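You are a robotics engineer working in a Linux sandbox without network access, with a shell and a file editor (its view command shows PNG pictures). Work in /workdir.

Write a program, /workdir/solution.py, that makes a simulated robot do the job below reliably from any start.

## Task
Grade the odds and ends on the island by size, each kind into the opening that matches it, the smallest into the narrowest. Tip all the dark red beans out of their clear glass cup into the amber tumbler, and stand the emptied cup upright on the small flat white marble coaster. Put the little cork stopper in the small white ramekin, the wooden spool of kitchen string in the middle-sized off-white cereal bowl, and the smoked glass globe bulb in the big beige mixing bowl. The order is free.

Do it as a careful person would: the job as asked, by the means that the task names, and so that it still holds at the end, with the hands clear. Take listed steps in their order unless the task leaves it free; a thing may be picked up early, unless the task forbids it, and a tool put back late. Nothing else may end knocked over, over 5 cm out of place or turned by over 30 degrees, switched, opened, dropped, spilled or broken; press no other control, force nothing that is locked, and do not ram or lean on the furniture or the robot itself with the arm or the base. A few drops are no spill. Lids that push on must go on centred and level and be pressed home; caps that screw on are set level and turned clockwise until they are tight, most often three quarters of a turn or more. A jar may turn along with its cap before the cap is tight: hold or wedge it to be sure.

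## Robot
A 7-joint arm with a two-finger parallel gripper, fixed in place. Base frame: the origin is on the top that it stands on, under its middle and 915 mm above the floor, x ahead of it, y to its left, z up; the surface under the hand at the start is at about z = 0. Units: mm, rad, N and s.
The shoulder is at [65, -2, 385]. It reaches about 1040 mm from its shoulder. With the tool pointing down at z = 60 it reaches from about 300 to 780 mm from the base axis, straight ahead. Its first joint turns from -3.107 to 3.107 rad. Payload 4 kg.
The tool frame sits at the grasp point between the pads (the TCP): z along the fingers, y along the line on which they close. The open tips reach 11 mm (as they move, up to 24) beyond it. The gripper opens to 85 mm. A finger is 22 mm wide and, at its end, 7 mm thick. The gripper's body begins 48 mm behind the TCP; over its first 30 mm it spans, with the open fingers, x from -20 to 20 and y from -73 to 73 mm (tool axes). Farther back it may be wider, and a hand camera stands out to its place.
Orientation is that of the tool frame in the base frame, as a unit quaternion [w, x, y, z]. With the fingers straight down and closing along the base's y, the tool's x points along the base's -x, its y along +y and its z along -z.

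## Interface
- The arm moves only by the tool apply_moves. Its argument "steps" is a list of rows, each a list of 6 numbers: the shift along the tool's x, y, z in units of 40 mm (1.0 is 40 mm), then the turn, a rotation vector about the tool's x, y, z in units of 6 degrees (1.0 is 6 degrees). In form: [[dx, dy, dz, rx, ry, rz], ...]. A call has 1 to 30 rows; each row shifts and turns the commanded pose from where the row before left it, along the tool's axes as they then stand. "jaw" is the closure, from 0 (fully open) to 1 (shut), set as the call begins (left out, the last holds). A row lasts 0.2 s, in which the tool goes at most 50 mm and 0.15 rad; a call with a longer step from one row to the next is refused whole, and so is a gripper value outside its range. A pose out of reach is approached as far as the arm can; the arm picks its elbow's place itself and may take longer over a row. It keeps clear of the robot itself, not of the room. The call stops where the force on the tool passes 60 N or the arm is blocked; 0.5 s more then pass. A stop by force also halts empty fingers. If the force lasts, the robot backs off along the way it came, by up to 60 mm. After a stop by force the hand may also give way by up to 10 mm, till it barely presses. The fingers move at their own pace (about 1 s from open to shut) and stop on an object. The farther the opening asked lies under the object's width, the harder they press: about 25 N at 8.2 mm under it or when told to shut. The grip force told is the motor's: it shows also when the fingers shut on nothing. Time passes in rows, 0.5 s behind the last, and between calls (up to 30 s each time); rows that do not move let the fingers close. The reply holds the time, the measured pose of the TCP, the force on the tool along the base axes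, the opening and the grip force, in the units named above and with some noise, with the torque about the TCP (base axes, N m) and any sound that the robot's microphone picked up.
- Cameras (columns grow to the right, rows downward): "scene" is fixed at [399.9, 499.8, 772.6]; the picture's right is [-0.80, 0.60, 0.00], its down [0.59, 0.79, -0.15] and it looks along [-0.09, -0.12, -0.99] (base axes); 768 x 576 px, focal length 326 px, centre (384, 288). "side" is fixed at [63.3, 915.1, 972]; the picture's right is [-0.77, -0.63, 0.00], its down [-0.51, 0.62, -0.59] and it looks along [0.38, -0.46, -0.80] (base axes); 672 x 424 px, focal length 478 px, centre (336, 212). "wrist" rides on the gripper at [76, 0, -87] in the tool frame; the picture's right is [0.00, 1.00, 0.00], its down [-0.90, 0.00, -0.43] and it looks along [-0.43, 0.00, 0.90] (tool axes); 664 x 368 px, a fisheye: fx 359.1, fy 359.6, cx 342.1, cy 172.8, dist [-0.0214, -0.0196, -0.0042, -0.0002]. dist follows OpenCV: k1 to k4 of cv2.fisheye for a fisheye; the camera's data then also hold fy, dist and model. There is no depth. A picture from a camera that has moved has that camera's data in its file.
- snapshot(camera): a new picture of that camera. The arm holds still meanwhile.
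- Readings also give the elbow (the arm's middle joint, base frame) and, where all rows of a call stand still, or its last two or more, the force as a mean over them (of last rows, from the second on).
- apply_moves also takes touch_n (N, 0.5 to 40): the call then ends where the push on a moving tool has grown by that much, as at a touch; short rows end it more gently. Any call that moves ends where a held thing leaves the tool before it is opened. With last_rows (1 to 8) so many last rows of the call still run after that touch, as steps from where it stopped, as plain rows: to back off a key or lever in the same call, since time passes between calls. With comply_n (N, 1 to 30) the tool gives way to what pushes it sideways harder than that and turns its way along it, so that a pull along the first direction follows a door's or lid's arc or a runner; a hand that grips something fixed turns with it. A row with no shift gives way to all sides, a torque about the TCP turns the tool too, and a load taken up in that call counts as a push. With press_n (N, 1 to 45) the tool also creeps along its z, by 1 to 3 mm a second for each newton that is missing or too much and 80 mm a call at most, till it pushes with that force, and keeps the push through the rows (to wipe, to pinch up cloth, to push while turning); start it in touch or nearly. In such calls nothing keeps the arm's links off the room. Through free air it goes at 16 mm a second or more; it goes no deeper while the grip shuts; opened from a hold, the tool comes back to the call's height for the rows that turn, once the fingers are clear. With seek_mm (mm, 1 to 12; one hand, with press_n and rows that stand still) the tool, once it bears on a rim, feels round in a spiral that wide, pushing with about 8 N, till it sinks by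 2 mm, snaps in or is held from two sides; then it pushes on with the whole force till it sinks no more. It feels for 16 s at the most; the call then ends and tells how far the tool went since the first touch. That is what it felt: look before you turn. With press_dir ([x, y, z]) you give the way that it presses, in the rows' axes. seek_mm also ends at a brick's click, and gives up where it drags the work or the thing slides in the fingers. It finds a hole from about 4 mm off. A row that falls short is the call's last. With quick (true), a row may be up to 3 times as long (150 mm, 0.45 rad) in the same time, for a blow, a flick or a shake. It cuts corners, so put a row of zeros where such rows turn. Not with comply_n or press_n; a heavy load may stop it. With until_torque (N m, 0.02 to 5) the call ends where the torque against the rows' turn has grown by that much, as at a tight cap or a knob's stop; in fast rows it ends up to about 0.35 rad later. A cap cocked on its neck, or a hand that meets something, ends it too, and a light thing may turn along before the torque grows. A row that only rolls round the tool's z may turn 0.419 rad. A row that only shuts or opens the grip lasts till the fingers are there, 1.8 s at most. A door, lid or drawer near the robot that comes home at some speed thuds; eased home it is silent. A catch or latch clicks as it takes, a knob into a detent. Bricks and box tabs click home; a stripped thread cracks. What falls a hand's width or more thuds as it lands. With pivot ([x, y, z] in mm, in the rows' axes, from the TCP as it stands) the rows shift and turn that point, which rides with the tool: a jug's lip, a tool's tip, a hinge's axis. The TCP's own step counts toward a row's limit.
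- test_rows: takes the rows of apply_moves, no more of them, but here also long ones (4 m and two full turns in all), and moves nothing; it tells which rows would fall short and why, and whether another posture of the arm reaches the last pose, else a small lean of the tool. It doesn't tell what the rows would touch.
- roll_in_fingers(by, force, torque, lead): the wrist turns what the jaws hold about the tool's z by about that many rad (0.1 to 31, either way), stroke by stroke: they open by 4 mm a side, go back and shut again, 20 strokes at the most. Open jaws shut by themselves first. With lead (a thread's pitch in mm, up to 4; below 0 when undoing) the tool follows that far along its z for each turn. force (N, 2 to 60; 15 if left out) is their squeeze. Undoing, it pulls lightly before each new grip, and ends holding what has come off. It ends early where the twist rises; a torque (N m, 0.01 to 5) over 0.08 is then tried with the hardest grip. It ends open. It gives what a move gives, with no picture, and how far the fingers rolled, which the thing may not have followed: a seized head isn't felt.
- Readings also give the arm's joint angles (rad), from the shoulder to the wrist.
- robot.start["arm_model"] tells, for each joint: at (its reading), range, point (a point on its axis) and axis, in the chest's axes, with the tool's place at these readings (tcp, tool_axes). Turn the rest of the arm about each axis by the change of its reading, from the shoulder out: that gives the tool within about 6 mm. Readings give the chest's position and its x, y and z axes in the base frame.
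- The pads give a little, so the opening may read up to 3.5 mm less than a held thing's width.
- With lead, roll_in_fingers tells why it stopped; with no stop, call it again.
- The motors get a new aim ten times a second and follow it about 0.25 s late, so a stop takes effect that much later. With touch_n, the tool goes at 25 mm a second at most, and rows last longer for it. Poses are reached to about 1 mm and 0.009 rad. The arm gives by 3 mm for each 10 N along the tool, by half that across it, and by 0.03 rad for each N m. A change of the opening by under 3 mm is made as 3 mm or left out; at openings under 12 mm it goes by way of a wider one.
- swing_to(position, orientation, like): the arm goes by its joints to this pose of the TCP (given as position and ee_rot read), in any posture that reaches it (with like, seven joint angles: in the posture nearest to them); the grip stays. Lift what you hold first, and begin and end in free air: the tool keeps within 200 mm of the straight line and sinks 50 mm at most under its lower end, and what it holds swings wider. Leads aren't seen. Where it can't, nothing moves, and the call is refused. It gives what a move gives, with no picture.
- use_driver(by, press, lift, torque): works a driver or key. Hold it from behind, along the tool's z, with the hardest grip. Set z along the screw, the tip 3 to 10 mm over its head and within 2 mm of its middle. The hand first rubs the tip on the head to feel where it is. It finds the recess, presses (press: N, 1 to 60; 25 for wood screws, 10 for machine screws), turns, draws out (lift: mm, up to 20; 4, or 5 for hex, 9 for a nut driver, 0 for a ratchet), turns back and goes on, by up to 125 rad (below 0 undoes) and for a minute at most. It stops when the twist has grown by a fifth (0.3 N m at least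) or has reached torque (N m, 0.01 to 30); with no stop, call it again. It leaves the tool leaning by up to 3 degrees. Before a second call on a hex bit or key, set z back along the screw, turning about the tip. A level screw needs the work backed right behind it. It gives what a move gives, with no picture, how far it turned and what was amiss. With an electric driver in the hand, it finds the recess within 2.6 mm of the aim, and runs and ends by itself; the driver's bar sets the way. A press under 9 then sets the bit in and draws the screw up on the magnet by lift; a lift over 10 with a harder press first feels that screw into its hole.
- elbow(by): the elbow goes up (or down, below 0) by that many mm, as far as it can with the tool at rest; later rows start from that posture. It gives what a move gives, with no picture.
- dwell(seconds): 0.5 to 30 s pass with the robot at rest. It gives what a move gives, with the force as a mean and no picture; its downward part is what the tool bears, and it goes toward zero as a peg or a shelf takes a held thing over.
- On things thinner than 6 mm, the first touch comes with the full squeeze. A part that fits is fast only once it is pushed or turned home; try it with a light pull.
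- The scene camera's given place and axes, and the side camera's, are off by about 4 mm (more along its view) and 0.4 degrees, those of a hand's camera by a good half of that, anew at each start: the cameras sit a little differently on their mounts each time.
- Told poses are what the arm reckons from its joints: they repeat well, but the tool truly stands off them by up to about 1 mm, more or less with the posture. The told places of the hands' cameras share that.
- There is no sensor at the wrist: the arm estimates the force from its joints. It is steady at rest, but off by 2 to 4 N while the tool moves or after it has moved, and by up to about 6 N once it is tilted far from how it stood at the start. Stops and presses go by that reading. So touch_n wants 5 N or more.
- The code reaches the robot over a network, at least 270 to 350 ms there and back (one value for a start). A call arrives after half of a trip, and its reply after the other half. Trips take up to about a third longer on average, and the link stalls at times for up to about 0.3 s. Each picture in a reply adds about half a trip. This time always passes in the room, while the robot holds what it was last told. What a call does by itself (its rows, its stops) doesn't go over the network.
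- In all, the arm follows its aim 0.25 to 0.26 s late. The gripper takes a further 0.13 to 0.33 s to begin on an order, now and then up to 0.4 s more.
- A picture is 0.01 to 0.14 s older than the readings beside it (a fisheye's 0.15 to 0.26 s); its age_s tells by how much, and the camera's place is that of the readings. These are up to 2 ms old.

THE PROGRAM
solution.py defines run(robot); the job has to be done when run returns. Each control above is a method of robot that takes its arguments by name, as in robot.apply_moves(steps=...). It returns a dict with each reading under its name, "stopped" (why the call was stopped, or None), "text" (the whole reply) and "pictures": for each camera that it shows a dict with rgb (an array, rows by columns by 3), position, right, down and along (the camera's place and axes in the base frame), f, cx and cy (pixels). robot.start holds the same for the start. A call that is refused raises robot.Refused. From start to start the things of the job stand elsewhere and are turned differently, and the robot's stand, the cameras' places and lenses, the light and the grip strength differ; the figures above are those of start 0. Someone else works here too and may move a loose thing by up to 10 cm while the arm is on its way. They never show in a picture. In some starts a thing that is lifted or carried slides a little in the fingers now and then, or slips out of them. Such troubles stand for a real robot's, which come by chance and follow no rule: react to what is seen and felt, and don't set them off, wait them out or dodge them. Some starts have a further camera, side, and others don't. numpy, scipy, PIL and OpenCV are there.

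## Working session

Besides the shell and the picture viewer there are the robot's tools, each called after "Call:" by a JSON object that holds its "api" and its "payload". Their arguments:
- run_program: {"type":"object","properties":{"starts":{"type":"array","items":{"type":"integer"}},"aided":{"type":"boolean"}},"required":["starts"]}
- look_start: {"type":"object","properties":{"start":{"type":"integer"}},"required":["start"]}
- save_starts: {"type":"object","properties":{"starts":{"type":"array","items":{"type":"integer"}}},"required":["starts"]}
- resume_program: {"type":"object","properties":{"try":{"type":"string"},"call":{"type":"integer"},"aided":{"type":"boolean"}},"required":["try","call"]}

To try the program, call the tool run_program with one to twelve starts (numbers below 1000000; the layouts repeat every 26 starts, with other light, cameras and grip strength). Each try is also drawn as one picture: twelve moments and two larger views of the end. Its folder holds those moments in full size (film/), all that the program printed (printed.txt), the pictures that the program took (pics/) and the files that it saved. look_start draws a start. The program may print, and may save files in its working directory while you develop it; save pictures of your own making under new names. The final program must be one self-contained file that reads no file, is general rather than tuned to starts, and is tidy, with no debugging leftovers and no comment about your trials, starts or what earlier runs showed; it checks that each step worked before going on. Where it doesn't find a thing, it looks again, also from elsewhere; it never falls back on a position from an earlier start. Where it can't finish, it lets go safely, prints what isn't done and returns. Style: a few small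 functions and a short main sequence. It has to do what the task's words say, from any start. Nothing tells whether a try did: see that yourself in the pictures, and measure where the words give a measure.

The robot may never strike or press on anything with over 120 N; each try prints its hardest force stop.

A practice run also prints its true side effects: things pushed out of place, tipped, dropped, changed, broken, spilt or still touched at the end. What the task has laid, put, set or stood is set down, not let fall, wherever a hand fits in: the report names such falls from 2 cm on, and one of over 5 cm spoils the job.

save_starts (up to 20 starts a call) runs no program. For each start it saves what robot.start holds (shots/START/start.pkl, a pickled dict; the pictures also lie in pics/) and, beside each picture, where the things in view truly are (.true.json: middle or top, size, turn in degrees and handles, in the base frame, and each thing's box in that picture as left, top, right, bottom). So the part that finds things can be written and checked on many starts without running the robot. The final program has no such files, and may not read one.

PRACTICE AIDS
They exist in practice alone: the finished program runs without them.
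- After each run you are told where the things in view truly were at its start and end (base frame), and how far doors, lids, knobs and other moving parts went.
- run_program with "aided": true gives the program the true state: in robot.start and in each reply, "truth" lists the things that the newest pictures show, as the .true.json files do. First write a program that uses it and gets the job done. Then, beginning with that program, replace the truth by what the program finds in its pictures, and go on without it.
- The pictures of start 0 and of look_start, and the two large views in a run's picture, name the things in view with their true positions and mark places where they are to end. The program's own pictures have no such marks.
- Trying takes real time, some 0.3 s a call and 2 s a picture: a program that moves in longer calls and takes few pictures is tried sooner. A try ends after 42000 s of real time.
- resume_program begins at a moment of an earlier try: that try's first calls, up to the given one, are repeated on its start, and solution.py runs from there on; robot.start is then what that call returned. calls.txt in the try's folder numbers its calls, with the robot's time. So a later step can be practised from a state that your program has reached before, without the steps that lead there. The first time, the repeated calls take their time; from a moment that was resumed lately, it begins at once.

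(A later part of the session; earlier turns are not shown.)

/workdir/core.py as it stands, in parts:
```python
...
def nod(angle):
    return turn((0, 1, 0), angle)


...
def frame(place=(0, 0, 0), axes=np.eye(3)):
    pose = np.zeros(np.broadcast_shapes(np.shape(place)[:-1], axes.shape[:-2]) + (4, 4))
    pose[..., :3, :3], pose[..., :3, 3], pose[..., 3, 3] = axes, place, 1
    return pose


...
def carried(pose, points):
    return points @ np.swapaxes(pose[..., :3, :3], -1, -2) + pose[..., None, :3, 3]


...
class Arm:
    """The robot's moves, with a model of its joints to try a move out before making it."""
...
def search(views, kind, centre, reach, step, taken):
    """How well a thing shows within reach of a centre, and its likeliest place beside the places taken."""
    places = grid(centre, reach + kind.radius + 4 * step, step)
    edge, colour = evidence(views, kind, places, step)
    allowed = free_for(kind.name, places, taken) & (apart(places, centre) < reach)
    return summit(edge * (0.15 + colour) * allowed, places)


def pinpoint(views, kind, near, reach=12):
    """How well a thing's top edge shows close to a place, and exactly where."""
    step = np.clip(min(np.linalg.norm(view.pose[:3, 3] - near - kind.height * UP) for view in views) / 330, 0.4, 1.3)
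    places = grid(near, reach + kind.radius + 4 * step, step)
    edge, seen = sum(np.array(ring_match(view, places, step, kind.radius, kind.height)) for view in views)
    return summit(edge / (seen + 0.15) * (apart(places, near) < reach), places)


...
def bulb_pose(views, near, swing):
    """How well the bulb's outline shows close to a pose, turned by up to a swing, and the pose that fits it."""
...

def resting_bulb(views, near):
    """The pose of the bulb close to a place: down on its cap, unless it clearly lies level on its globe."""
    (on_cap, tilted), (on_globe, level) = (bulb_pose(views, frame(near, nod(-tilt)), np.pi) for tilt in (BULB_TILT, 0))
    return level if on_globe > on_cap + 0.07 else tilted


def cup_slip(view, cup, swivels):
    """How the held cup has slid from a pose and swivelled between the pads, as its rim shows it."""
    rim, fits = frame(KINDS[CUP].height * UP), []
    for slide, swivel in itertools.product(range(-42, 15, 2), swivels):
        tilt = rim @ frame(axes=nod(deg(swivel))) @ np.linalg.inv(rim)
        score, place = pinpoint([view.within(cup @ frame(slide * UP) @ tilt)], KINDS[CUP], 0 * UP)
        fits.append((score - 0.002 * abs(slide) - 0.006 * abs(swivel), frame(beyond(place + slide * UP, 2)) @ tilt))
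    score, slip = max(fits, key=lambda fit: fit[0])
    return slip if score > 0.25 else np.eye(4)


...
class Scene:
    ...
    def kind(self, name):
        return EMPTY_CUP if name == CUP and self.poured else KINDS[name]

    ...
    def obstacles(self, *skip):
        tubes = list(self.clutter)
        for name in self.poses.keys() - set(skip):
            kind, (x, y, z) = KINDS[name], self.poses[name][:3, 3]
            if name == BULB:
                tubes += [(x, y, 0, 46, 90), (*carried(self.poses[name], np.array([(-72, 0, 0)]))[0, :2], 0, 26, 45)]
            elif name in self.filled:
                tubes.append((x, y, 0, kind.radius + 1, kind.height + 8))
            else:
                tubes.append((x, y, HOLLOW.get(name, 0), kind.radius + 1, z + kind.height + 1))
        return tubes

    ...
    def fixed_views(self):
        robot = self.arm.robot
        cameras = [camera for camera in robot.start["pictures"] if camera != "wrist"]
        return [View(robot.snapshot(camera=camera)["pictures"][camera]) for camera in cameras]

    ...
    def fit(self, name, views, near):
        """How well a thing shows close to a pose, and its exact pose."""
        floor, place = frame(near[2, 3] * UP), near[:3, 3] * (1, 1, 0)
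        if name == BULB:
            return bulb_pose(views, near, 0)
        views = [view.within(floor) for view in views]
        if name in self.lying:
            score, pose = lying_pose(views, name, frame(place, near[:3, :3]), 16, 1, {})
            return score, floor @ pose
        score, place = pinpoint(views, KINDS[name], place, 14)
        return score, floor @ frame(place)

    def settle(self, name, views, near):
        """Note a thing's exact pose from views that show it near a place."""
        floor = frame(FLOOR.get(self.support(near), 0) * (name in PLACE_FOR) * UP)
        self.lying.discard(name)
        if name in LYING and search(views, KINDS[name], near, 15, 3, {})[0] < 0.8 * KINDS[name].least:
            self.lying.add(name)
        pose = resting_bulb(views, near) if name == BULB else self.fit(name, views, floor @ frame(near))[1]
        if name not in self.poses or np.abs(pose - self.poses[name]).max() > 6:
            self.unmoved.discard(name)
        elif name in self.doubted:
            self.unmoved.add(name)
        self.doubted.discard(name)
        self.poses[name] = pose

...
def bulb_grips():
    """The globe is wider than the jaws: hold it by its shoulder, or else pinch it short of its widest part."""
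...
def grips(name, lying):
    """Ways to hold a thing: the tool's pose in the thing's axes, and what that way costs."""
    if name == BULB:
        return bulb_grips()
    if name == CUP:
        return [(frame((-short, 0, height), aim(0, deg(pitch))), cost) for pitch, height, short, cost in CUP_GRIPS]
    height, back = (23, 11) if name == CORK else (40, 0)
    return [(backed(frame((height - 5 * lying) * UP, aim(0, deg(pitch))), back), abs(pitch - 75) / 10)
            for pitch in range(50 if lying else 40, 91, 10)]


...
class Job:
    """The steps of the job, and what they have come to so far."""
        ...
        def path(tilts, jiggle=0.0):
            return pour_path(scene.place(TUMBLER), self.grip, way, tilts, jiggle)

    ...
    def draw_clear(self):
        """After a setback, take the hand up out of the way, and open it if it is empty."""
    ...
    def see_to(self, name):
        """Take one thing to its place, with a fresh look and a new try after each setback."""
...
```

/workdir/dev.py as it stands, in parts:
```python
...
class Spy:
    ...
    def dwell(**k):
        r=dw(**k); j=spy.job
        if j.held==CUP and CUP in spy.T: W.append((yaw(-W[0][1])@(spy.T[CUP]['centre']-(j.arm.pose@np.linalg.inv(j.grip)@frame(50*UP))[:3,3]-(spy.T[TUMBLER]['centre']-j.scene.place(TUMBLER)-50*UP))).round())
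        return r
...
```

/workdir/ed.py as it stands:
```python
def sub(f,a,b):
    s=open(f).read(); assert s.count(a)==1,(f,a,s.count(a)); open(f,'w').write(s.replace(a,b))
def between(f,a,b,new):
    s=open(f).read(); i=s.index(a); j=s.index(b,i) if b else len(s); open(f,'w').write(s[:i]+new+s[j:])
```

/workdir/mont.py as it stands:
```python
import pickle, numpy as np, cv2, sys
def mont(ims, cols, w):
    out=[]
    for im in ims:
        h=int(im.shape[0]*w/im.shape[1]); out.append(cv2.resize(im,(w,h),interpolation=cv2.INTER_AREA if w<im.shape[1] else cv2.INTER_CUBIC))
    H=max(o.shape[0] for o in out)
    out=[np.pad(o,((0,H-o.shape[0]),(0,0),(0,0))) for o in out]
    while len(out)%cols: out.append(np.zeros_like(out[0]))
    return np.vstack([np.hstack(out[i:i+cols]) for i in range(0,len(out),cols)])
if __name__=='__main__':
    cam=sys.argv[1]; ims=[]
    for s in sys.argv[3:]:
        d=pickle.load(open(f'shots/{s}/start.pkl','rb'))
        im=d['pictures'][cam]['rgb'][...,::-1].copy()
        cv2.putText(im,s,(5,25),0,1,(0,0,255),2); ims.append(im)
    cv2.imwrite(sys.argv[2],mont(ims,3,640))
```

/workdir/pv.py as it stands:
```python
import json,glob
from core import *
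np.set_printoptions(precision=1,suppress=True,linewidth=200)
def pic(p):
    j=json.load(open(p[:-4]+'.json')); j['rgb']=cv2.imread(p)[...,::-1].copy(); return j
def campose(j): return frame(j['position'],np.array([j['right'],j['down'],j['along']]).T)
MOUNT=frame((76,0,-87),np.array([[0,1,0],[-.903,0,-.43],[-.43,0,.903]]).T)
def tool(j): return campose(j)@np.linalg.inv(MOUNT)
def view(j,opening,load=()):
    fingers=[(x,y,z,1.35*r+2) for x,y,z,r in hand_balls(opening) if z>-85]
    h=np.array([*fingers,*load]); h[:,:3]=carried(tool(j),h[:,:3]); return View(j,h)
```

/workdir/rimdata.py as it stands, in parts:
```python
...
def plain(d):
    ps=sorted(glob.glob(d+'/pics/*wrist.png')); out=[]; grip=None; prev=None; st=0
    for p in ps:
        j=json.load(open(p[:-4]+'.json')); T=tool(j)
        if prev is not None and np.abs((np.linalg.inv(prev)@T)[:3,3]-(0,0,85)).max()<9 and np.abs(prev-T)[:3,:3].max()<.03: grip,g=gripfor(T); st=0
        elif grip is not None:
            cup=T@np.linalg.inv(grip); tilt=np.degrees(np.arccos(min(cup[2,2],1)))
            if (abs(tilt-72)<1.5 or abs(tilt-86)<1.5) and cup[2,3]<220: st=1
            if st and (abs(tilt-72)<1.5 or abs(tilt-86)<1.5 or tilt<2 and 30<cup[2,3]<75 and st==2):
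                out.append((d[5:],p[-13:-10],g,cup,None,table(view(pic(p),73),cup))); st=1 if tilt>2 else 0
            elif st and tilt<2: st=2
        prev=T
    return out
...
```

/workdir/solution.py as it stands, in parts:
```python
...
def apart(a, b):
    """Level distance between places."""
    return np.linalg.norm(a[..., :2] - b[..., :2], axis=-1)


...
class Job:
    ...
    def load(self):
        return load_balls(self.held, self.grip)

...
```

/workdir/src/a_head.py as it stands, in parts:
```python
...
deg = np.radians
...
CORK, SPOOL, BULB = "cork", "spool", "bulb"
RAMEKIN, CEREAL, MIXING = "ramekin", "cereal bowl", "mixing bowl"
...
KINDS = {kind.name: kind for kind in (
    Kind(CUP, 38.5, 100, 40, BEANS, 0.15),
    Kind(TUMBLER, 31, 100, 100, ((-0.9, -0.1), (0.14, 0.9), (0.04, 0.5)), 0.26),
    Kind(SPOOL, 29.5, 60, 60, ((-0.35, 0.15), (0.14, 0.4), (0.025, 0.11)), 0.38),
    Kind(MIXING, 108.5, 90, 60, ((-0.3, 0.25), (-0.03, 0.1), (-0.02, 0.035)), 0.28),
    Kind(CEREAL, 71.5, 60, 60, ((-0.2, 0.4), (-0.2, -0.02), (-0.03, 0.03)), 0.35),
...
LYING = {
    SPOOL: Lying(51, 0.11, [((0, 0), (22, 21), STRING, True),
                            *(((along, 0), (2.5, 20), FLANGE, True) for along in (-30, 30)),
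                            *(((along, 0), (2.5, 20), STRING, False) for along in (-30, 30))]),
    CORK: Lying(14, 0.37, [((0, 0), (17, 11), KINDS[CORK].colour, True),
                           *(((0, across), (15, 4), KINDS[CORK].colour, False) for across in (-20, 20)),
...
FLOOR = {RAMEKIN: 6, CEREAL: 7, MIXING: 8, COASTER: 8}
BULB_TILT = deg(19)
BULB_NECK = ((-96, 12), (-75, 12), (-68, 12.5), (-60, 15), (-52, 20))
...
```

Call:
{"api": "run_program", "payload": {"starts": [301457,412908,523361,634722,745183,856544,967905,178266,289631,390992,401355,512718]}}

```text
start 301457: the program ran to its end; ended at 441 s after 221 calls; force stops 0; side effects: none; picture: runs/042_start301457/film.png
truly, at the start (base frame, mm): bean cup middle [522.0, 633.0, 50.0], turned -137.0 degrees; amber tumbler middle [733.0, 228.0, 50.0], turned -49.0 degrees; marble coaster middle [603.0, 500.0, 4.0], turned -86.0 degrees; cork stopper middle [618.0, 244.0, 17.0], turned -126.0 degrees; ramekin middle [612.0, 100.0, 20.0], turned 125.0 degrees; kitchen string spool middle [501.0, 422.0, 30.0], turned 93.0 degrees; cereal bowl middle [492.0, 24.0, 30.0], turned 41.0 degrees; smoked globe bulb middle [340.0, 594.0, 44.0], turned -37.0 degrees; mixing bowl middle [354.0, 164.0, 45.0], turned 40.0 degrees
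truly, at the end (base frame, mm): bean cup middle [603.0, 500.0, 58.0], turned -148.0 degrees; amber tumbler middle [733.0, 228.0, 50.0], turned -49.0 degrees; marble coaster middle [603.0, 500.0, 4.0], turned -86.0 degrees; cork stopper middle [612.0, 101.0, 24.0], turned -145.0 degrees; ramekin middle [612.0, 100.0, 20.0], turned 125.0 degrees; kitchen string spool middle [495.0, 17.0, 37.0], turned 54.0 degrees; cereal bowl middle [492.0, 24.0, 30.0], turned 41.0 degrees; smoked globe bulb middle [379.0, 164.0, 53.0], turned 29.0 degrees; mixing bowl middle [354.0, 164.0, 45.0], turned 40.0 degrees; slotted wooden block middle [123.0, 316.0, 85.0], turned -47.0 degrees
truly, parts that move: baking cabinet right drawer slides from 0 (shut) to 460 (open) mm: 0 at the start, 0 to 0 on the way, 0 at the end
cork: the fingers did not close on the cork
bean cup: the cup has slid too far in the fingers to be tipped

start 412908: the program ran to its end; ended at 329 s after 158 calls; force stops 0; side effects: none; picture: runs/042_start412908/film.png
truly, at the start (base frame, mm): bean cup middle [648.0, 478.0, 50.0], turned -51.0 degrees; amber tumbler middle [823.0, 192.0, 50.0], turned 96.0 degrees; marble coaster middle [724.0, 102.0, 4.0], turned -47.0 degrees; cork stopper middle [399.0, 378.0, 17.0], turned 10.0 degrees; ramekin middle [589.0, 199.0, 20.0], turned -74.0 degrees; kitchen string spool middle [508.0, 294.0, 30.0], turned -103.0 degrees; cereal bowl middle [501.0, 27.0, 30.0], turned 13.0 degrees; smoked globe bulb middle [360.0, 567.0, 44.0], turned -42.0 degrees; mixing bowl middle [343.0, 220.0, 45.0], turned -52.0 degrees
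truly, at the end (base frame, mm): bean cup middle [723.0, 101.0, 58.0], turned -101.0 degrees; amber tumbler middle [823.0, 192.0, 50.0], turned 96.0 degrees; marble coaster middle [724.0, 102.0, 4.0], turned -47.0 degrees; cork stopper middle [589.0, 199.0, 24.0], turned -17.0 degrees; ramekin middle [589.0, 199.0, 20.0], turned -74.0 degrees; kitchen string spool middle [500.0, 25.0, 37.0], turned -110.0 degrees; cereal bowl middle [501.0, 27.0, 30.0], turned 13.0 degrees; smoked globe bulb middle [366.0, 222.0, 53.0], turned 28.0 degrees; mixing bowl middle [343.0, 220.0, 45.0], turned -52.0 degrees

start 523361: the program ran to its end; ended at 451 s after 189 calls; force stops 0; side effects: none; picture: runs/042_start523361/film.png
truly, at the start (base frame, mm): bean cup middle [885.0, -100.0, 50.0], turned -180.0 degrees; amber tumbler middle [582.0, -336.0, 50.0], turned 84.0 degrees; marble coaster middle [793.0, -265.0, 4.0], turned 106.0 degrees; cork stopper middle [653.0, -209.0, 17.0], turned -79.0 degrees; ramekin middle [556.0, -465.0, 20.0], turned 140.0 degrees; kitchen string spool middle [820.0, 59.0, 30.0], turned 5.0 degrees; cereal bowl middle [381.0, -427.0, 30.0], turned 161.0 degrees; smoked globe bulb middle [630.0, 133.0, 44.0], turned -76.0 degrees; mixing bowl middle [337.0, -190.0, 45.0], turned -92.0 degrees
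truly, at the end (base frame, mm): bean cup middle [792.0, -264.0, 58.0], turned 168.0 degrees; amber tumbler middle [582.0, -336.0, 50.0], turned 84.0 degrees; marble coaster middle [793.0, -265.0, 4.0], turned 106.0 degrees; cork stopper middle [556.0, -464.0, 24.0], turned -103.0 degrees; ramekin middle [556.0, -465.0, 20.0], turned 140.0 degrees; kitchen string spool middle [381.0, -428.0, 37.0], turned -52.0 degrees; cereal bowl middle [381.0, -427.0, 30.0], turned 161.0 degrees; smoked globe bulb middle [326.0, -184.0, 51.0], turned -138.0 degrees; mixing bowl middle [337.0, -190.0, 45.0], turned -92.0 degrees
truly, parts that move: baking cabinet right drawer slides from 0 (shut) to 460 (open) mm: 0 at the start, 0 to 0 on the way, 0 at the end
bean cup: there are still beans in the cup

start 634722: the program ran to its end; ended at 402 s after 196 calls; force stops 0; side effects: none; picture: runs/042_start634722/film.png
truly, at the start (base frame, mm): bean cup middle [586.0, 463.0, 50.0], turned -7.0 degrees; amber tumbler middle [775.0, 96.0, 50.0], turned 109.0 degrees; marble coaster middle [799.0, 369.0, 4.0], turned 32.0 degrees; cork stopper middle [580.0, 162.0, 17.0], turned -135.0 degrees; ramekin middle [627.0, 31.0, 20.0], turned -22.0 degrees; kitchen string spool middle [611.0, 296.0, 30.0], turned 4.0 degrees; cereal bowl middle [533.0, -97.0, 30.0], turned -56.0 degrees; smoked globe bulb middle [394.0, 540.0, 44.0], turned -39.0 degrees; mixing bowl middle [396.0, 192.0, 45.0], turned -49.0 degrees
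truly, at the end (base frame, mm): bean cup middle [804.0, 368.0, 58.0], turned -23.0 degrees; amber tumbler middle [775.0, 96.0, 50.0], turned 109.0 degrees; marble coaster middle [799.0, 369.0, 4.0], turned 32.0 degrees; cork stopper middle [628.0, 28.0, 18.0], turned -178.0 degrees; ramekin middle [627.0, 30.0, 20.0], turned -22.0 degrees; kitchen string spool middle [534.0, -98.0, 37.0], turned -35.0 degrees; cereal bowl middle [533.0, -97.0, 30.0], turned -56.0 degrees; smoked globe bulb middle [407.0, 184.0, 51.0], turned 29.0 degrees; mixing bowl middle [396.0, 192.0, 45.0], turned -49.0 degrees
truly, parts that move: baking cabinet right drawer slides from 0 (shut) to 460 (open) mm: 0 at the start, 0 to 0 on the way, 0 at the end
cork: the cork is not where it was

start 745183: the program ran to its end; ended at 344 s after 161 calls; force stops 0; side effects: none; picture: runs/042_start745183/film.png
truly, at the start (base frame, mm): bean cup middle [501.0, 388.0, 50.0], turned 110.0 degrees; amber tumbler middle [823.0, 320.0, 50.0], turned 58.0 degrees; marble coaster middle [662.0, 464.0, 4.0], turned -44.0 degrees; cork stopper middle [501.0, 245.0, 17.0], turned -40.0 degrees; ramekin middle [623.0, 198.0, 20.0], turned 12.0 degrees; kitchen string spool middle [492.0, 650.0, 30.0], turned -18.0 degrees; cereal bowl middle [451.0, 135.0, 30.0], turned -39.0 degrees; smoked globe bulb middle [321.0, 651.0, 44.0], turned -37.0 degrees; mixing bowl middle [334.0, 304.0, 45.0], turned -47.0 degrees
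truly, at the end (base frame, mm): bean cup middle [663.0, 466.0, 58.0], turned 77.0 degrees; amber tumbler middle [823.0, 320.0, 50.0], turned 58.0 degrees; marble coaster middle [662.0, 464.0, 4.0], turned -44.0 degrees; cork stopper middle [624.0, 197.0, 24.0], turned -46.0 degrees; ramekin middle [623.0, 198.0, 20.0], turned 12.0 degrees; kitchen string spool middle [453.0, 135.0, 37.0], turned -52.0 degrees; cereal bowl middle [451.0, 135.0, 30.0], turned -39.0 degrees; smoked globe bulb middle [342.0, 311.0, 51.0], turned 97.0 degrees; mixing bowl middle [334.0, 304.0, 45.0], turned -47.0 degrees

start 856544: the program ran to its end; ended at 1608 s after 767 calls; force stops 0; side effects: globe bulb was dropped, not set down; smoked globe bulb was let fall 8 cm into its place; picture: runs/042_start856544/film.png
truly, at the start (base frame, mm): bean cup middle [564.0, 460.0, 50.0], turned 105.0 degrees; amber tumbler middle [653.0, 524.0, 50.0], turned 32.0 degrees; marble coaster middle [736.0, 665.0, 4.0], turned 172.0 degrees; cork stopper middle [692.0, 386.0, 17.0], turned 163.0 degrees; ramekin middle [642.0, 239.0, 20.0], turned -39.0 degrees; kitchen string spool middle [521.0, 313.0, 30.0], turned 18.0 degrees; cereal bowl middle [483.0, 61.0, 30.0], turned 140.0 degrees; smoked globe bulb middle [262.0, 648.0, 44.0], turned -32.0 degrees; mixing bowl middle [326.0, 229.0, 45.0], turned -117.0 degrees
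truly, at the end (base frame, mm): bean cup middle [737.0, 665.0, 58.0], turned 114.0 degrees; amber tumbler middle [653.0, 524.0, 50.0], turned 31.0 degrees; marble coaster middle [736.0, 665.0, 4.0], turned 172.0 degrees; cork stopper middle [642.0, 241.0, 24.0], turned 158.0 degrees; ramekin middle [642.0, 239.0, 20.0], turned -39.0 degrees; kitchen string spool middle [484.0, 61.0, 35.0], turned -82.0 degrees; cereal bowl middle [483.0, 61.0, 30.0], turned 140.0 degrees; smoked globe bulb middle [330.0, 592.0, 64.0], turned 142.0 degrees; mixing bowl middle [326.0, 229.0, 45.0], turned -117.0 degrees
truly, parts that move: baking cabinet right drawer slides from 0 (shut) to 460 (open) mm: 0 at the start, 0 to 0 on the way, 0 at the end
bulb: a move was cut short (stopped in row 5: the held thing left the tool; the commanded pose is now the measured one)
bulb: a move was cut short (stopped in row 6: the force on the tool changed by as much as was asked; the commanded pose now lies on the row's line, as far along as the tool got)
bulb: the bulb is not where it was
bulb: a move was cut short (stopped in row 6: the force on the tool changed by as much as was asked; the commanded pose now lies on the row's line, as far along as the tool got)
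bulb: a move was cut short (stopped in row 6: the force on the tool changed by as much as was asked; the commanded pose now lies on the row's line, as far along as the tool got)
spool: a move was cut short (stopped in row 7: the held thing left the tool; the commanded pose is now the measured one)
bean cup: the cup has slid too far in the fingers to be tipped
bean cup: the cup has slid too far in the fingers to be tipped
bean cup: a move was cut short (stopped in row 12: the arm was blocked; the commanded pose is now the measured one)
bean cup: a move was cut short (the arm fell short)
bean cup: a move was cut short (the arm fell short)
bulb: the bulb is not where it was
bulb: a move was cut short (stopped in row 6: the force on the tool changed by as much as was asked; the commanded pose now lies on the row's line, as far along as the tool got)
bulb: a move was cut short (stopped in row 6: the force on the tool changed by as much as was asked; the commanded pose now lies on the row's line, as far along as the tool got)
bulb: a move was cut short (stopped in row 6: the force on the tool changed by as much as was asked; the commanded pose now lies on the row's line, as far along as the tool got)
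bulb: a move was cut short (stopped in row 6: the force on the tool changed by as much as was asked; the commanded pose now lies on the row's line, as far along as the tool got)
not done: the bulb is not in its place (mixing bowl)

start 967905: the program ran to its end; ended at 723 s after 330 calls; force stops 0; side effects: none; picture: runs/042_start967905/film.png
truly, at the start (base frame, mm): bean cup middle [604.0, 269.0, 50.0], turned -120.0 degrees; amber tumbler middle [672.0, 173.0, 50.0], turned 11.0 degrees; marble coaster middle [627.0, 553.0, 4.0], turned -14.0 degrees; cork stopper middle [438.0, 566.0, 17.0], turned 156.0 degrees; ramekin middle [585.0, 101.0, 20.0], turned 145.0 degrees; kitchen string spool middle [502.0, 622.0, 30.0], turned -24.0 degrees; cereal bowl middle [416.0, -40.0, 30.0], turned -70.0 degrees; smoked globe bulb middle [276.0, 604.0, 44.0], turned -36.0 degrees; mixing bowl middle [294.0, 257.0, 45.0], turned -46.0 degrees; slotted wooden block middle [65.0, 321.0, 85.0], turned -46.0 degrees
truly, at the end (base frame, mm): bean cup middle [629.0, 552.0, 58.0], turned -85.0 degrees; amber tumbler middle [672.0, 173.0, 50.0], turned 11.0 degrees; marble coaster middle [628.0, 552.0, 4.0], turned -16.0 degrees; cork stopper middle [580.0, 100.0, 24.0], turned 110.0 degrees; ramekin middle [585.0, 101.0, 20.0], turned 145.0 degrees; kitchen string spool middle [416.0, -38.0, 35.0], turned -106.0 degrees; cereal bowl middle [416.0, -40.0, 30.0], turned -70.0 degrees; smoked globe bulb middle [314.0, 263.0, 53.0], turned 37.0 degrees; mixing bowl middle [294.0, 257.0, 45.0], turned -46.0 degrees
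truly, parts that move: baking cabinet right drawer slides from 0 (shut) to 460 (open) mm: 0 at the start, 0 to 0 on the way, 0 at the end
spool: the spool is not where it was
spool: a move was cut short (stopped in row 7: the held thing left the tool; the commanded pose is now the measured one)
spool: a move was cut short (stopped in row 7: the held thing left the tool; the commanded pose is now the measured one)
spool: a move was cut short (stopped in row 5: the held thing left the tool; the commanded pose is now the measured one)

start 178266: the program ran to its end; ended at 339 s after 158 calls; force stops 0; side effects: none; picture: runs/042_start178266/film.png
truly, at the start (base frame, mm): bean cup middle [586.0, 463.0, 50.0], turned -7.0 degrees; amber tumbler middle [775.0, 96.0, 50.0], turned 109.0 degrees; marble coaster middle [799.0, 369.0, 4.0], turned 32.0 degrees; cork stopper middle [580.0, 162.0, 17.0], turned -135.0 degrees; ramekin middle [627.0, 31.0, 20.0], turned -22.0 degrees; kitchen string spool middle [611.0, 296.0, 30.0], turned 4.0 degrees; cereal bowl middle [533.0, -97.0, 30.0], turned -56.0 degrees; smoked globe bulb middle [394.0, 540.0, 44.0], turned -39.0 degrees; mixing bowl middle [396.0, 192.0, 45.0], turned -49.0 degrees
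truly, at the end (base frame, mm): bean cup middle [801.0, 367.0, 58.0], turned -3.0 degrees; amber tumbler middle [775.0, 96.0, 50.0], turned 109.0 degrees; marble coaster middle [799.0, 369.0, 4.0], turned 32.0 degrees; cork stopper middle [627.0, 30.0, 24.0], turned -159.0 degrees; ramekin middle [627.0, 31.0, 20.0], turned -22.0 degrees; kitchen string spool middle [533.0, -97.0, 37.0], turned -35.0 degrees; cereal bowl middle [533.0, -97.0, 30.0], turned -56.0 degrees; smoked globe bulb middle [419.0, 190.0, 53.0], turned 17.0 degrees; mixing bowl middle [396.0, 192.0, 45.0], turned -49.0 degrees
truly, parts that move: baking cabinet right drawer slides from 0 (shut) to 460 (open) mm: 0 at the start, 0 to 0 on the way, 0 at the end

start 289631: the program ran to its end; ended at 350 s after 172 calls; force stops 0; side effects: none; picture: runs/042_start289631/film.png
truly, at the start (base frame, mm): bean cup middle [783.0, 577.0, 50.0], turned -178.0 degrees; amber tumbler middle [863.0, 368.0, 50.0], turned -63.0 degrees; marble coaster middle [710.0, 423.0, 4.0], turned -126.0 degrees; cork stopper middle [584.0, 341.0, 17.0], turned 41.0 degrees; ramekin middle [706.0, 240.0, 20.0], turned 67.0 degrees; kitchen string spool middle [568.0, 488.0, 30.0], turned 14.0 degrees; cereal bowl middle [518.0, 82.0, 30.0], turned 3.0 degrees; smoked globe bulb middle [286.0, 614.0, 44.0], turned -29.0 degrees; mixing bowl middle [346.0, 271.0, 45.0], turned -39.0 degrees; slotted wooden block middle [111.0, 308.0, 85.0], turned -39.0 degrees
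truly, at the end (base frame, mm): bean cup middle [708.0, 424.0, 58.0], turned -170.0 degrees; amber tumbler middle [863.0, 368.0, 50.0], turned -63.0 degrees; marble coaster middle [710.0, 423.0, 4.0], turned -126.0 degrees; cork stopper middle [691.0, 233.0, 24.0], turned 32.0 degrees; ramekin middle [706.0, 241.0, 20.0], turned 67.0 degrees; kitchen string spool middle [519.0, 83.0, 37.0], turned -19.0 degrees; cereal bowl middle [518.0, 82.0, 30.0], turned 3.0 degrees; smoked globe bulb middle [348.0, 294.0, 53.0], turned 106.0 degrees; mixing bowl middle [346.0, 271.0, 45.0], turned -39.0 degrees
truly, parts that move: baking cabinet right drawer slides from 0 (shut) to 460 (open) mm: 0 at the start, 0 to 0 on the way, 0 at the end
bean cup: the coaster is not where it was

start 390992: the program ran to its end; ended at 438 s after 204 calls; force stops 0; side effects: none; picture: runs/042_start390992/film.png
truly, at the start (base frame, mm): bean cup middle [631.0, 656.0, 50.0], turned 72.0 degrees; amber tumbler middle [555.0, 390.0, 50.0], turned 144.0 degrees; marble coaster middle [821.0, 391.0, 4.0], turned 17.0 degrees; cork stopper middle [584.0, 321.0, 17.0], turned -177.0 degrees; ramekin middle [768.0, 210.0, 20.0], turned 82.0 degrees; kitchen string spool middle [532.0, 482.0, 30.0], turned -133.0 degrees; cereal bowl middle [505.0, -4.0, 30.0], turned 16.0 degrees; smoked globe bulb middle [366.0, 632.0, 44.0], turned -38.0 degrees; mixing bowl middle [321.0, 216.0, 45.0], turned -137.0 degrees; side plate middle [246.0, -141.0, 9.0], turned -48.0 degrees
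truly, at the end (base frame, mm): bean cup middle [823.0, 392.0, 58.0], turned 50.0 degrees; amber tumbler middle [468.0, 349.0, 50.0], turned 151.0 degrees; marble coaster middle [821.0, 391.0, 4.0], turned 17.0 degrees; cork stopper middle [767.0, 209.0, 24.0], turned 178.0 degrees; ramekin middle [768.0, 210.0, 20.0], turned 82.0 degrees; kitchen string spool middle [505.0, -5.0, 37.0], turned 160.0 degrees; cereal bowl middle [505.0, -4.0, 30.0], turned 16.0 degrees; smoked globe bulb middle [314.0, 210.0, 51.0], turned -62.0 degrees; mixing bowl middle [321.0, 216.0, 45.0], turned -137.0 degrees
truly, parts that move: baking cabinet right drawer slides from 0 (shut) to 460 (open) mm: 0 at the start, 0 to 0 on the way, 0 at the end
cork: the amber tumbler is not where it was
bean cup: a move was cut short (the arm fell short)

start 401355: the program ran to its end; ended at 409 s after 193 calls; force stops 0; side effects: none; picture: runs/042_start401355/film.png
truly, at the start (base frame, mm): bean cup middle [571.0, 291.0, 50.0], turned -126.0 degrees; amber tumbler middle [792.0, 171.0, 50.0], turned -138.0 degrees; marble coaster middle [878.0, 465.0, 4.0], turned -78.0 degrees; cork stopper middle [770.0, 236.0, 17.0], turned 144.0 degrees; ramekin middle [642.0, 129.0, 20.0], turned 160.0 degrees; kitchen string spool middle [466.0, 480.0, 30.0], turned -9.0 degrees; cereal bowl middle [464.0, 38.0, 30.0], turned -38.0 degrees; smoked globe bulb middle [358.0, 590.0, 44.0], turned -41.0 degrees; mixing bowl middle [349.0, 243.0, 45.0], turned -50.0 degrees; slotted wooden block middle [126.0, 325.0, 85.0], turned -50.0 degrees
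truly, at the end (base frame, mm): bean cup middle [878.0, 464.0, 58.0], turned -177.0 degrees; amber tumbler middle [792.0, 171.0, 50.0], turned -138.0 degrees; marble coaster middle [878.0, 465.0, 4.0], turned -78.0 degrees; cork stopper middle [643.0, 128.0, 24.0], turned -163.0 degrees; ramekin middle [642.0, 129.0, 20.0], turned 160.0 degrees; kitchen string spool middle [463.0, 39.0, 37.0], turned -54.0 degrees; cereal bowl middle [464.0, 38.0, 30.0], turned -38.0 degrees; smoked globe bulb middle [372.0, 246.0, 53.0], turned 28.0 degrees; mixing bowl middle [349.0, 243.0, 45.0], turned -50.0 degrees
truly, parts that move: baking cabinet right drawer slides from 0 (shut) to 460 (open) mm: 0 at the start, 0 to 0 on the way, 0 at the end
cork: the bean cup is not where it was

start 512718: the program ran to its end; ended at 409 s after 197 calls; force stops 0; side effects: none; picture: runs/042_start512718/film.png
truly, at the start (base frame, mm): bean cup middle [731.0, 603.0, 50.0], turned 154.0 degrees; amber tumbler middle [638.0, 532.0, 50.0], turned -77.0 degrees; marble coaster middle [854.0, 365.0, 4.0], turned -101.0 degrees; cork stopper middle [610.0, 433.0, 17.0], turned 6.0 degrees; ramekin middle [564.0, 161.0, 20.0], turned 154.0 degrees; kitchen string spool middle [547.0, 344.0, 30.0], turned 153.0 degrees; cereal bowl middle [467.0, 59.0, 30.0], turned 46.0 degrees; smoked globe bulb middle [292.0, 602.0, 44.0], turned -33.0 degrees; mixing bowl middle [325.0, 256.0, 45.0], turned -43.0 degrees; slotted wooden block middle [94.0, 310.0, 85.0], turned -43.0 degrees
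truly, at the end (base frame, mm): bean cup middle [855.0, 368.0, 58.0], turned 135.0 degrees; amber tumbler middle [638.0, 532.0, 50.0], turned -77.0 degrees; marble coaster middle [854.0, 365.0, 4.0], turned -101.0 degrees; cork stopper middle [563.0, 162.0, 24.0], turned -8.0 degrees; ramekin middle [564.0, 161.0, 20.0], turned 154.0 degrees; kitchen string spool middle [467.0, 59.0, 37.0], turned 120.0 degrees; cereal bowl middle [467.0, 59.0, 30.0], turned 46.0 degrees; smoked globe bulb middle [343.0, 258.0, 51.0], turned 46.0 degrees; mixing bowl middle [325.0, 256.0, 45.0], turned -43.0 degrees
truly, parts that move: baking cabinet right drawer slides from 0 (shut) to 460 (open) mm: 0 at the start, 0 to 0 on the way, 0 at the end
bean cup: the coaster is not where it was
```

```bash
cd /workdir && cp solution.py solution_v5.py && python - <<'EOF'
from pv import *
from mont import mont
d='runs/042_start856544/pics/'
ps=sorted(glob.glob(d+'*wrist.png'),key=lambda p:int(p.split('/')[-1].split('_')[0]))
sel=[p for p in ps if 46<int(p.split('/')[-1].split('_')[0])<130 and apart(tool(json.load(open(p[:-4]+'.json')))[:3,3],np.array([300,610,0]))<130 and tool(json.load(open(p[:-4]+'.json')))[2,3]<300]
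print([(p[-13:-10],tool(pic(p))[:3,3].round().tolist()) for p in sel])
L=[]
for p in sel[1:4]+sel[-3:]:
    im=cv2.imread(p); cv2.putText(im,p[-13:-10],(5,30),0,0.8,(0,0,255),2); L.append(im)
cv2.imwrite('v/a.png',mont(L,3,480))
EOF
sed -n 44,52p runs/042_start856544/calls.txt | tr '\n' ';'
```

```text
[('050', [224.0, 632.0, 178.0]), ('054', [236.0, 651.0, 97.0]), ('068', [304.0, 551.0, 230.0]), ('102', [303.0, 556.0, 274.0]), ('111', [281.0, 595.0, 183.0]), ('115', [281.0, 590.0, 99.0]), ('124', [279.0, 592.0, 231.0])]
44 98.7 s snapshot;45 99.3 s snapshot;46 100.0 s snapshot;47 103.7 s apply_moves;48 105.9 s apply_moves;49 108.8 s apply_moves;50 111.0 s apply_moves;51 112.0 s apply_moves;52 114.2 s apply_moves;
```

View /workdir/v/a.png

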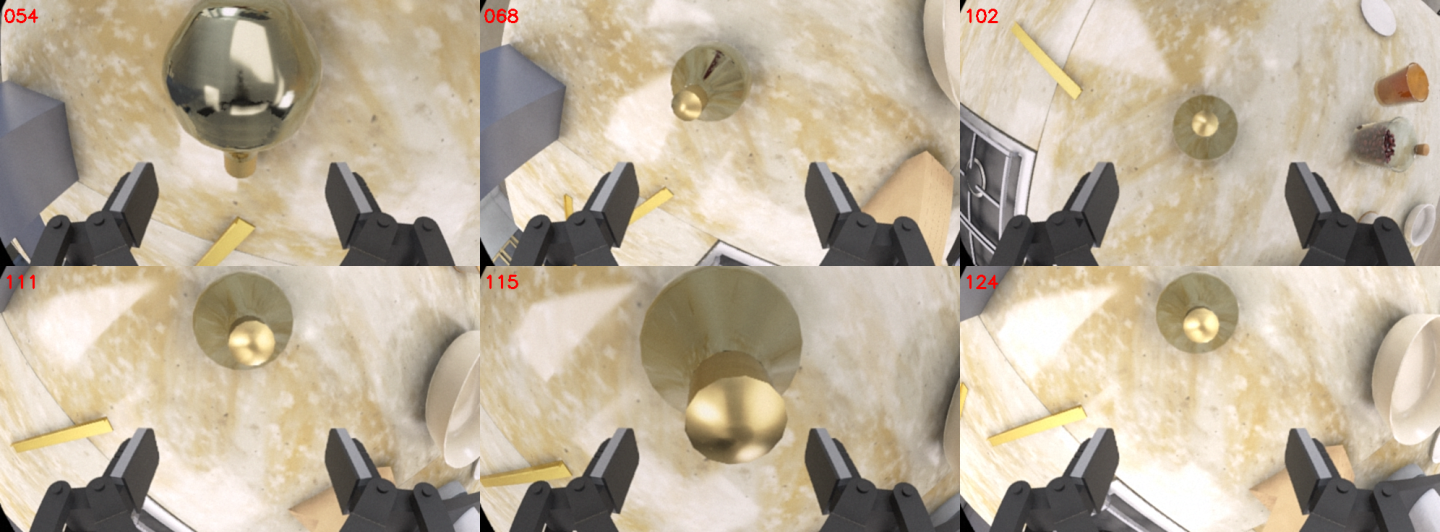

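```bash
cd /workdir && cat > bu.py <<'EOF'
from pv import *
def num(p): return int(p.split('/')[-1].split('_')[0])
def wr(d,a,b): return [view(pic(p),85) for p in sorted(glob.glob(f'runs/{d}/pics/*wrist.png'),key=num) if a<=num(p)<=b]
def show(lab,vs,near):
    near=search(vs,KINDS[BULB],np.array([*near,0.]),150,3,{}); o=[]
    for t in (BULB_TILT,0,-np.pi/2):
        s,P=bulb_pose(vs,frame(near[1],nod(-t)),np.pi*(t>=0)); o.append(round(float(s),2))
    print(lab,len(vs),round(near[0],2),o,P[:2,3])
d='042_start856544'
for a,b in((70,96),(99,105),(111,111),(115,115),(126,153)): show(f'up {a}',wr(d,a,b),(330,592))
for d,n in(('042_start856544',(277,640)),('042_start301457',(355,583)),('042_start523361',(635,115)),('042_start967905',(290,594))):
    show(d[9:],wr(d,5,31),n); show(d[9:],wr(d,33,42),n)
EOF
python bu.py
```

```text
up 70 10 0.36 [0.42, 0.37, 0.54] [320.6 602.7]
up 99 3 0.45 [0.54, 0.55, 0.68] [316.1 597.8]
up 111 1 0.43 [0.67, 0.58, 0.44] [319.6 581.6]
up 115 1 0.25 [0.57, 0.44, 0.48] [320.7 602. ]
up 126 11 0.37 [0.39, 0.35, 0.5] [321.6 598.6]
856544 10 0.32 [0.43, 0.42, 0.35] [277.6 641.4]
856544 3 0.4 [0.68, 0.53, 0.29] [287.7 632.8]
301457 10 0.33 [0.46, 0.42, 0.31] [352.8 587. ]
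301457 3 0.37 [0.63, 0.5, 0.28] [353.1 582.6]
523361 10 0.37 [0.64, 0.52, 0.3] [639.9 117.1]
523361 3 0.35 [0.68, 0.66, 0.32] [635.8 113.7]
967905 10 0.37 [0.48, 0.48, 0.35] [291.4 597.1]
967905 3 0.4 [0.68, 0.53, 0.28] [288.1 600.6]
```

```bash
cd /workdir && python - <<'EOF'
from ed import *
between('src/d_sight.py','def resting_bulb(','def cup_slip(','''def lying_bulb(views, near):
    """The pose of the bulb close to a place: down on its cap unless clearly level, or None if it stands cap up."""
    (on_cap, tilted), (on_globe, level) = (bulb_pose(views, frame(near, nod(-tilt)), np.pi) for tilt in (BULB_TILT, 0))
    if bulb_pose(views, frame(near, nod(np.pi / 2)), 0)[0] > max(on_cap, on_globe):
        return None
    return level if on_globe > on_cap + 0.07 else tilted


''')
f='src/e_scene.py'
sub(f,'''        self.lying.discard(name)
        if name in LYING and search(views, KINDS[name], near, 15, 3, {})[0] < 0.8 * KINDS[name].least:
            self.lying.add(name)
        pose = resting_bulb(views, near) if name == BULB else self.fit(name, views, floor @ frame(near))[1]
''','''        pose = lying_bulb(views, near) if name == BULB else None
        toppled = name in LYING and search(views, KINDS[name], near, 15, 3, {})[0] < 0.8 * KINDS[name].least
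        self.lying.discard(name)
        if toppled or pose is not None:
            self.lying.add(name)
        if pose is None:
            pose = self.fit(name, views, floor @ frame(near))[1]
''')
sub(f,'''        if name == BULB:
            return bulb_pose(views, near, 0)''','''        if name == BULB and name in self.lying:
            return bulb_pose(views, near, 0)''')
sub(f,'''        if name == BULB:
            there = score > 0.47
        elif name in self.lying:
            there = score > LYING[name].least
''','''        if name in self.lying:
            there = score > (0.47 if name == BULB else LYING[name].least)
''')
sub(f,'''            if name == BULB:
                tubes += [(x, y, 0, 46, 90), (*carried(self.poses[name], np.array([(-72, 0, 0)]))[0, :2], 0, 26, 45)]
            elif name in self.filled:
                tubes.append((x, y, 0, kind.radius + 1, kind.height + 8))
''','''            if name == BULB and name in self.lying:
                tubes += [(x, y, 0, 46, 90), (*carried(self.poses[name], np.array([(-72, 0, 0)]))[0, :2], 0, 26, 45)]
            elif name in {BULB} | self.filled & {MIXING} and BULB not in self.lying:
                tubes.append((x, y, 0, kind.radius + 1, BULB_LENGTH + FLOOR[MIXING]))
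            elif name in self.filled:
                tubes.append((x, y, 0, kind.radius + 1, kind.height + 8))
''')
sub('src/a_head.py','BULB_TILT = deg(19)','BULB_LENGTH, BULB_TILT = 130, deg(19)')
f='src/f_plans.py'
sub(f,'''    if name == BULB:
        return bulb_grips()''','''    if name == BULB and lying:
        return bulb_grips()''')
sub(f,'(23, 11) if name == CORK else (40, 0)','{CORK: (23, 11), SPOOL: (40, 0), BULB: (114, 6)}[name]')
sub(f,'''    if name == BULB:
        turns, costs''','''    if name == BULB and name in scene.lying:
        turns, costs''')
sub(f,'''    if name == BULB:
        slants, tilts''','''    if name == BULB and name in scene.lying:
        slants, tilts''')
EOF
python build.py; cp core.py solution.py; awk 'length>120' core.py; python - <<'EOF'
from pv import *
import types
def num(p): return int(p.split('/')[-1].split('_')[0])
def wr(d,a,b): return [view(pic(p),85) for p in sorted(glob.glob(f'runs/{d}/pics/*wrist.png'),key=num) if a<=num(p)<=b]
for a,b in((70,96),(99,105),(111,111),(115,115),(126,153)):
    vs=wr('042_start856544',a,b); n=np.array([320,600,0.])
    print(a,pinpoint(vs,KINDS[BULB],n,20),pinpoint(vs,KINDS[BULB]._replace(radius=13,height=124),n,20))
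EOF
```

```text
70 (0.46429404616355896, array([319.2, 598. ,   0. ])) (0.2573034465312958, array([323. , 592.9,   0. ]))
99 (0.6011658310890198, array([318. , 597.9,   0. ])) (0.46221888065338135, array([318.6, 596.6,   0. ]))
111 (0.6796557307243347, array([317.1, 597. ,   0. ])) (0.6411813497543335, array([319. , 597.5,   0. ]))
115 (0.17871509492397308, array([314. , 601.4,   0. ])) (0.37150001525878906, array([318.3, 597.8,   0. ]))
126 (0.4653092622756958, array([319.3, 597.3,   0. ])) (0.2896607220172882, array([322.7, 594. ,   0. ]))
```

Call:
{"api": "resume_program", "payload": {"try": "042_start856544", "call": 52}}

```text
start 856544: the program crashed; ended at 376 s after 111 calls; force stops 0; side effects: globe bulb is still touched; picture: runs/043_start856544/film.png
truly, at the start (base frame, mm): bean cup middle [564.0, 460.0, 50.0], turned 105.0 degrees; amber tumbler middle [653.0, 524.0, 50.0], turned 32.0 degrees; marble coaster middle [736.0, 665.0, 4.0], turned 172.0 degrees; cork stopper middle [692.0, 386.0, 17.0], turned 163.0 degrees; ramekin middle [642.0, 239.0, 20.0], turned -39.0 degrees; kitchen string spool middle [521.0, 313.0, 30.0], turned 18.0 degrees; cereal bowl middle [483.0, 61.0, 30.0], turned 140.0 degrees; smoked globe bulb middle [262.0, 648.0, 44.0], turned -32.0 degrees; mixing bowl middle [326.0, 229.0, 45.0], turned -117.0 degrees
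truly, at the end (base frame, mm): bean cup middle [564.0, 460.0, 50.0], turned 105.0 degrees; amber tumbler middle [653.0, 524.0, 50.0], turned 32.0 degrees; marble coaster middle [736.0, 665.0, 4.0], turned 172.0 degrees; cork stopper middle [692.0, 386.0, 17.0], turned 163.0 degrees; ramekin middle [642.0, 239.0, 20.0], turned -39.0 degrees; kitchen string spool middle [521.0, 313.0, 30.0], turned 18.0 degrees; cereal bowl middle [483.0, 61.0, 30.0], turned 140.0 degrees; smoked globe bulb middle [344.0, 243.0, 156.0], turned 53.0 degrees; mixing bowl middle [326.0, 229.0, 45.0], turned -117.0 degrees; slotted wooden block middle [70.0, 352.0, 85.0], turned -42.0 degrees; side plate middle [216.0, -133.0, 9.0], turned -42.0 degrees
bulb: a move was cut short (stopped in row 7: the held thing left the tool; the commanded pose is now the measured one)
bulb: the bulb is not where it was
Traceback (most recent call last):
  File "solution.py", line 1261, in run
    job.see_to(name)
    ~~~~~~~~~~^^^^^^
  File "solution.py", line 1245, in see_to
    self.take_to_place(name)
    ~~~~~~~~~~~~~~~~~~^^^^^^
  File "solution.py", line 1238, in take_to_place
    self.put(name)
    ~~~~~~~~^^^^^^
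  File "solution.py", line 1148, in put
    scene.confirm(target, scene.fixed_views(), slack=15)
    ~~~~~~~~~~~~~^^^^^^^^^^^^^^^^^^^^^^^^^^^^^^^^^^^^^^^
  File "solution.py", line 833, in confirm
    score, pose = self.fit(name, views, near)
                  ~~~~~~~~^^^^^^^^^^^^^^^^^^^
  File "solution.py", line 795, in fit
    score, place = pinpoint(views, KINDS[name], place, 14)
                   ~~~~~~~~^^^^^^^^^^^^^^^^^^^^^^^^^^^^^^^
  File "solution.py", line 532, in pinpoint
    step = np.clip(min(np.linalg.norm(view.pose[:3, 3] - near - kind.height * UP) for view in views) / 330, 0.4, 1.3)
                   ~~~^^^^^^^^^^^^^^^^^^^^^^^^^^^^^^^^^^^^^^^^^^^^^^^^^^^^^^^^^^^^^^^^^^^^^^^^^^^^^^
ValueError: min() iterable argument is empty
```

```bash
cd /workdir && python - <<'EOF'
from ed import *
sub('src/e_scene.py','''cameras = [camera for camera in robot.start["pictures"] if camera != "wrist"]''','''cameras = ("scene", "side") if "side" in robot.start["pictures"] else ("scene",)''')
EOF
python build.py; cp core.py solution.py; python - <<'EOF'
from pv import *
from mont import mont
def num(p): return int(p.split('/')[-1].split('_')[0])
ps=sorted(glob.glob('runs/043_start856544/pics/*wrist.png'),key=num)
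sel=[p for p in ps if num(p)>70 and tool(json.load(open(p[:-4]+'.json')))[2,3]<272]
print([(num(p),tool(pic(p))[:3,3].round().tolist()) for p in sel])
L=[]
for p in sel[-8:]:
    im=cv2.imread(p); cv2.putText(im,p[-13:-10],(5,30),0,0.8,(0,0,255),2); L.append(im)
cv2.imwrite('v/a.png',mont(L,4,380))
EOF
```

```text
[(97, [167.0, 615.0, 271.0]), (101, [441.0, 492.0, 272.0]), (104, [323.0, 594.0, 271.0]), (106, [319.0, 588.0, 185.0]), (113, [318.0, 589.0, 250.0]), (147, [375.0, 418.0, 215.0]), (150, [381.0, 405.0, 131.0]), (154, [378.0, 414.0, 230.0]), (187, [374.0, 419.0, 214.0]), (189, [381.0, 407.0, 131.0])]
```

View /workdir/v/a.png

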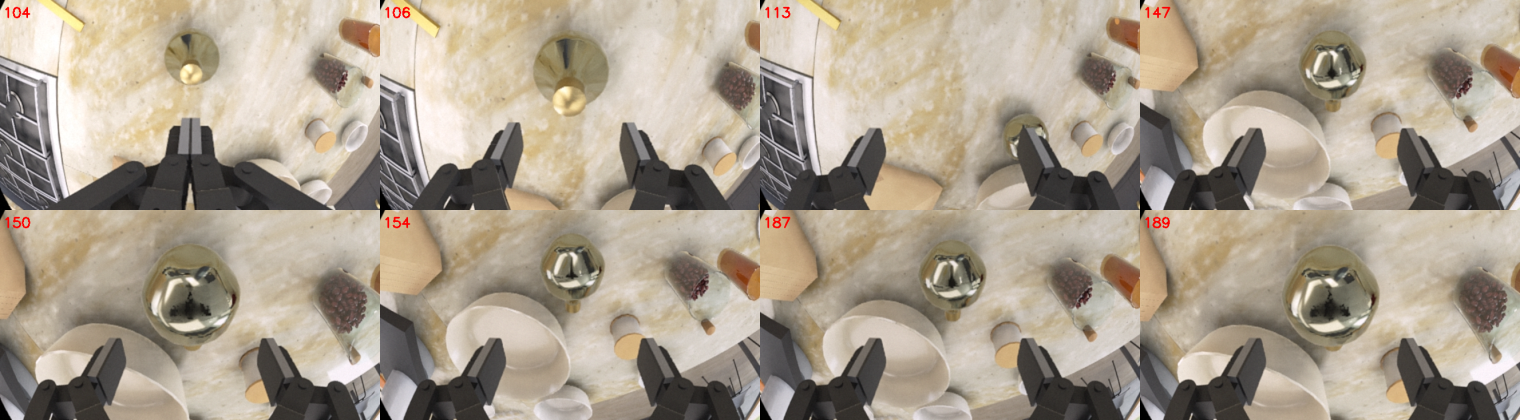

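```bash
cd /workdir && cat > solution.py <<'EOF'
import sys
sys.path.insert(0,'/workdir')
from core import *
def run(robot):
    job=Job(robot); f=Arm.jaws; g=Job.check_hold
    def jaws(a,o): f(a,o); print('jaws',o,a.opening,a.pose[:3,3].round())
    def ch(j): print('hold',j.arm.opening,j.arm.state['grip_force']); g(j)
    Arm.jaws=jaws; Job.check_hold=ch
    job.draw_clear(); job.see_to(BULB); robot.dwell(seconds=5); print(job.left,job.scene.lying,[t for t in job.scene.obstacles() if t[3]>100])
EOF
grep -n swing runs/042_start856544/calls.txt | tail -3
```

```text
616:616 1313.4 s swing_to
666:666 1413.2 s swing_to
716:716 1511.4 s swing_to
```

Call:
{"api": "resume_program", "payload": {"try": "042_start856544", "call": 110}}

```text
start 856544: the program ran to its end; ended at 344 s after 51 calls; force stops 0; side effects: none; picture: runs/044_start856544/film.png
truly, at the start (base frame, mm): bean cup middle [564.0, 460.0, 50.0], turned 105.0 degrees; amber tumbler middle [653.0, 524.0, 50.0], turned 32.0 degrees; marble coaster middle [736.0, 665.0, 4.0], turned 172.0 degrees; cork stopper middle [692.0, 386.0, 17.0], turned 163.0 degrees; ramekin middle [642.0, 239.0, 20.0], turned -39.0 degrees; kitchen string spool middle [521.0, 313.0, 30.0], turned 18.0 degrees; cereal bowl middle [483.0, 61.0, 30.0], turned 140.0 degrees; smoked globe bulb middle [262.0, 648.0, 44.0], turned -32.0 degrees; mixing bowl middle [326.0, 229.0, 45.0], turned -117.0 degrees
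truly, at the end (base frame, mm): bean cup middle [564.0, 460.0, 50.0], turned 105.0 degrees; amber tumbler middle [653.0, 524.0, 50.0], turned 32.0 degrees; marble coaster middle [736.0, 665.0, 4.0], turned 172.0 degrees; cork stopper middle [692.0, 386.0, 17.0], turned 163.0 degrees; ramekin middle [642.0, 239.0, 20.0], turned -39.0 degrees; kitchen string spool middle [521.0, 313.0, 30.0], turned 18.0 degrees; cereal bowl middle [483.0, 61.0, 30.0], turned 140.0 degrees; smoked globe bulb middle [331.0, 224.0, 71.0], turned 111.0 degrees; mixing bowl middle [326.0, 229.0, 45.0], turned -117.0 degrees; slotted wooden block middle [70.0, 352.0, 85.0], turned -42.0 degrees
jaws 85 84.8 [508.  52. 370.]
jaws 0 53.1 [321. 591. 121.]
hold 53.1 22.2
hold 50.9 21.2
hold 47.7 21.2
jaws 85 85.1 [326. 230. 134.]
['spool', 'cork', 'bean cup'] set() [(np.float64(325.67001416708246), np.float64(230.1491655796541), 0, 109.5, 138)]
```

```bash
cd /workdir && cp solution.py bulbtest.py; cp core.py solution.py
```

```text
(no output)
```

```bash
cd /workdir && python - <<'EOF'
from ed import *
sub('src/f_plans.py','BULB: (114, 6)','BULB: (92, 6)')
EOF
python build.py; cp bulbtest.py solution.py
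```

```text
(no output)
```

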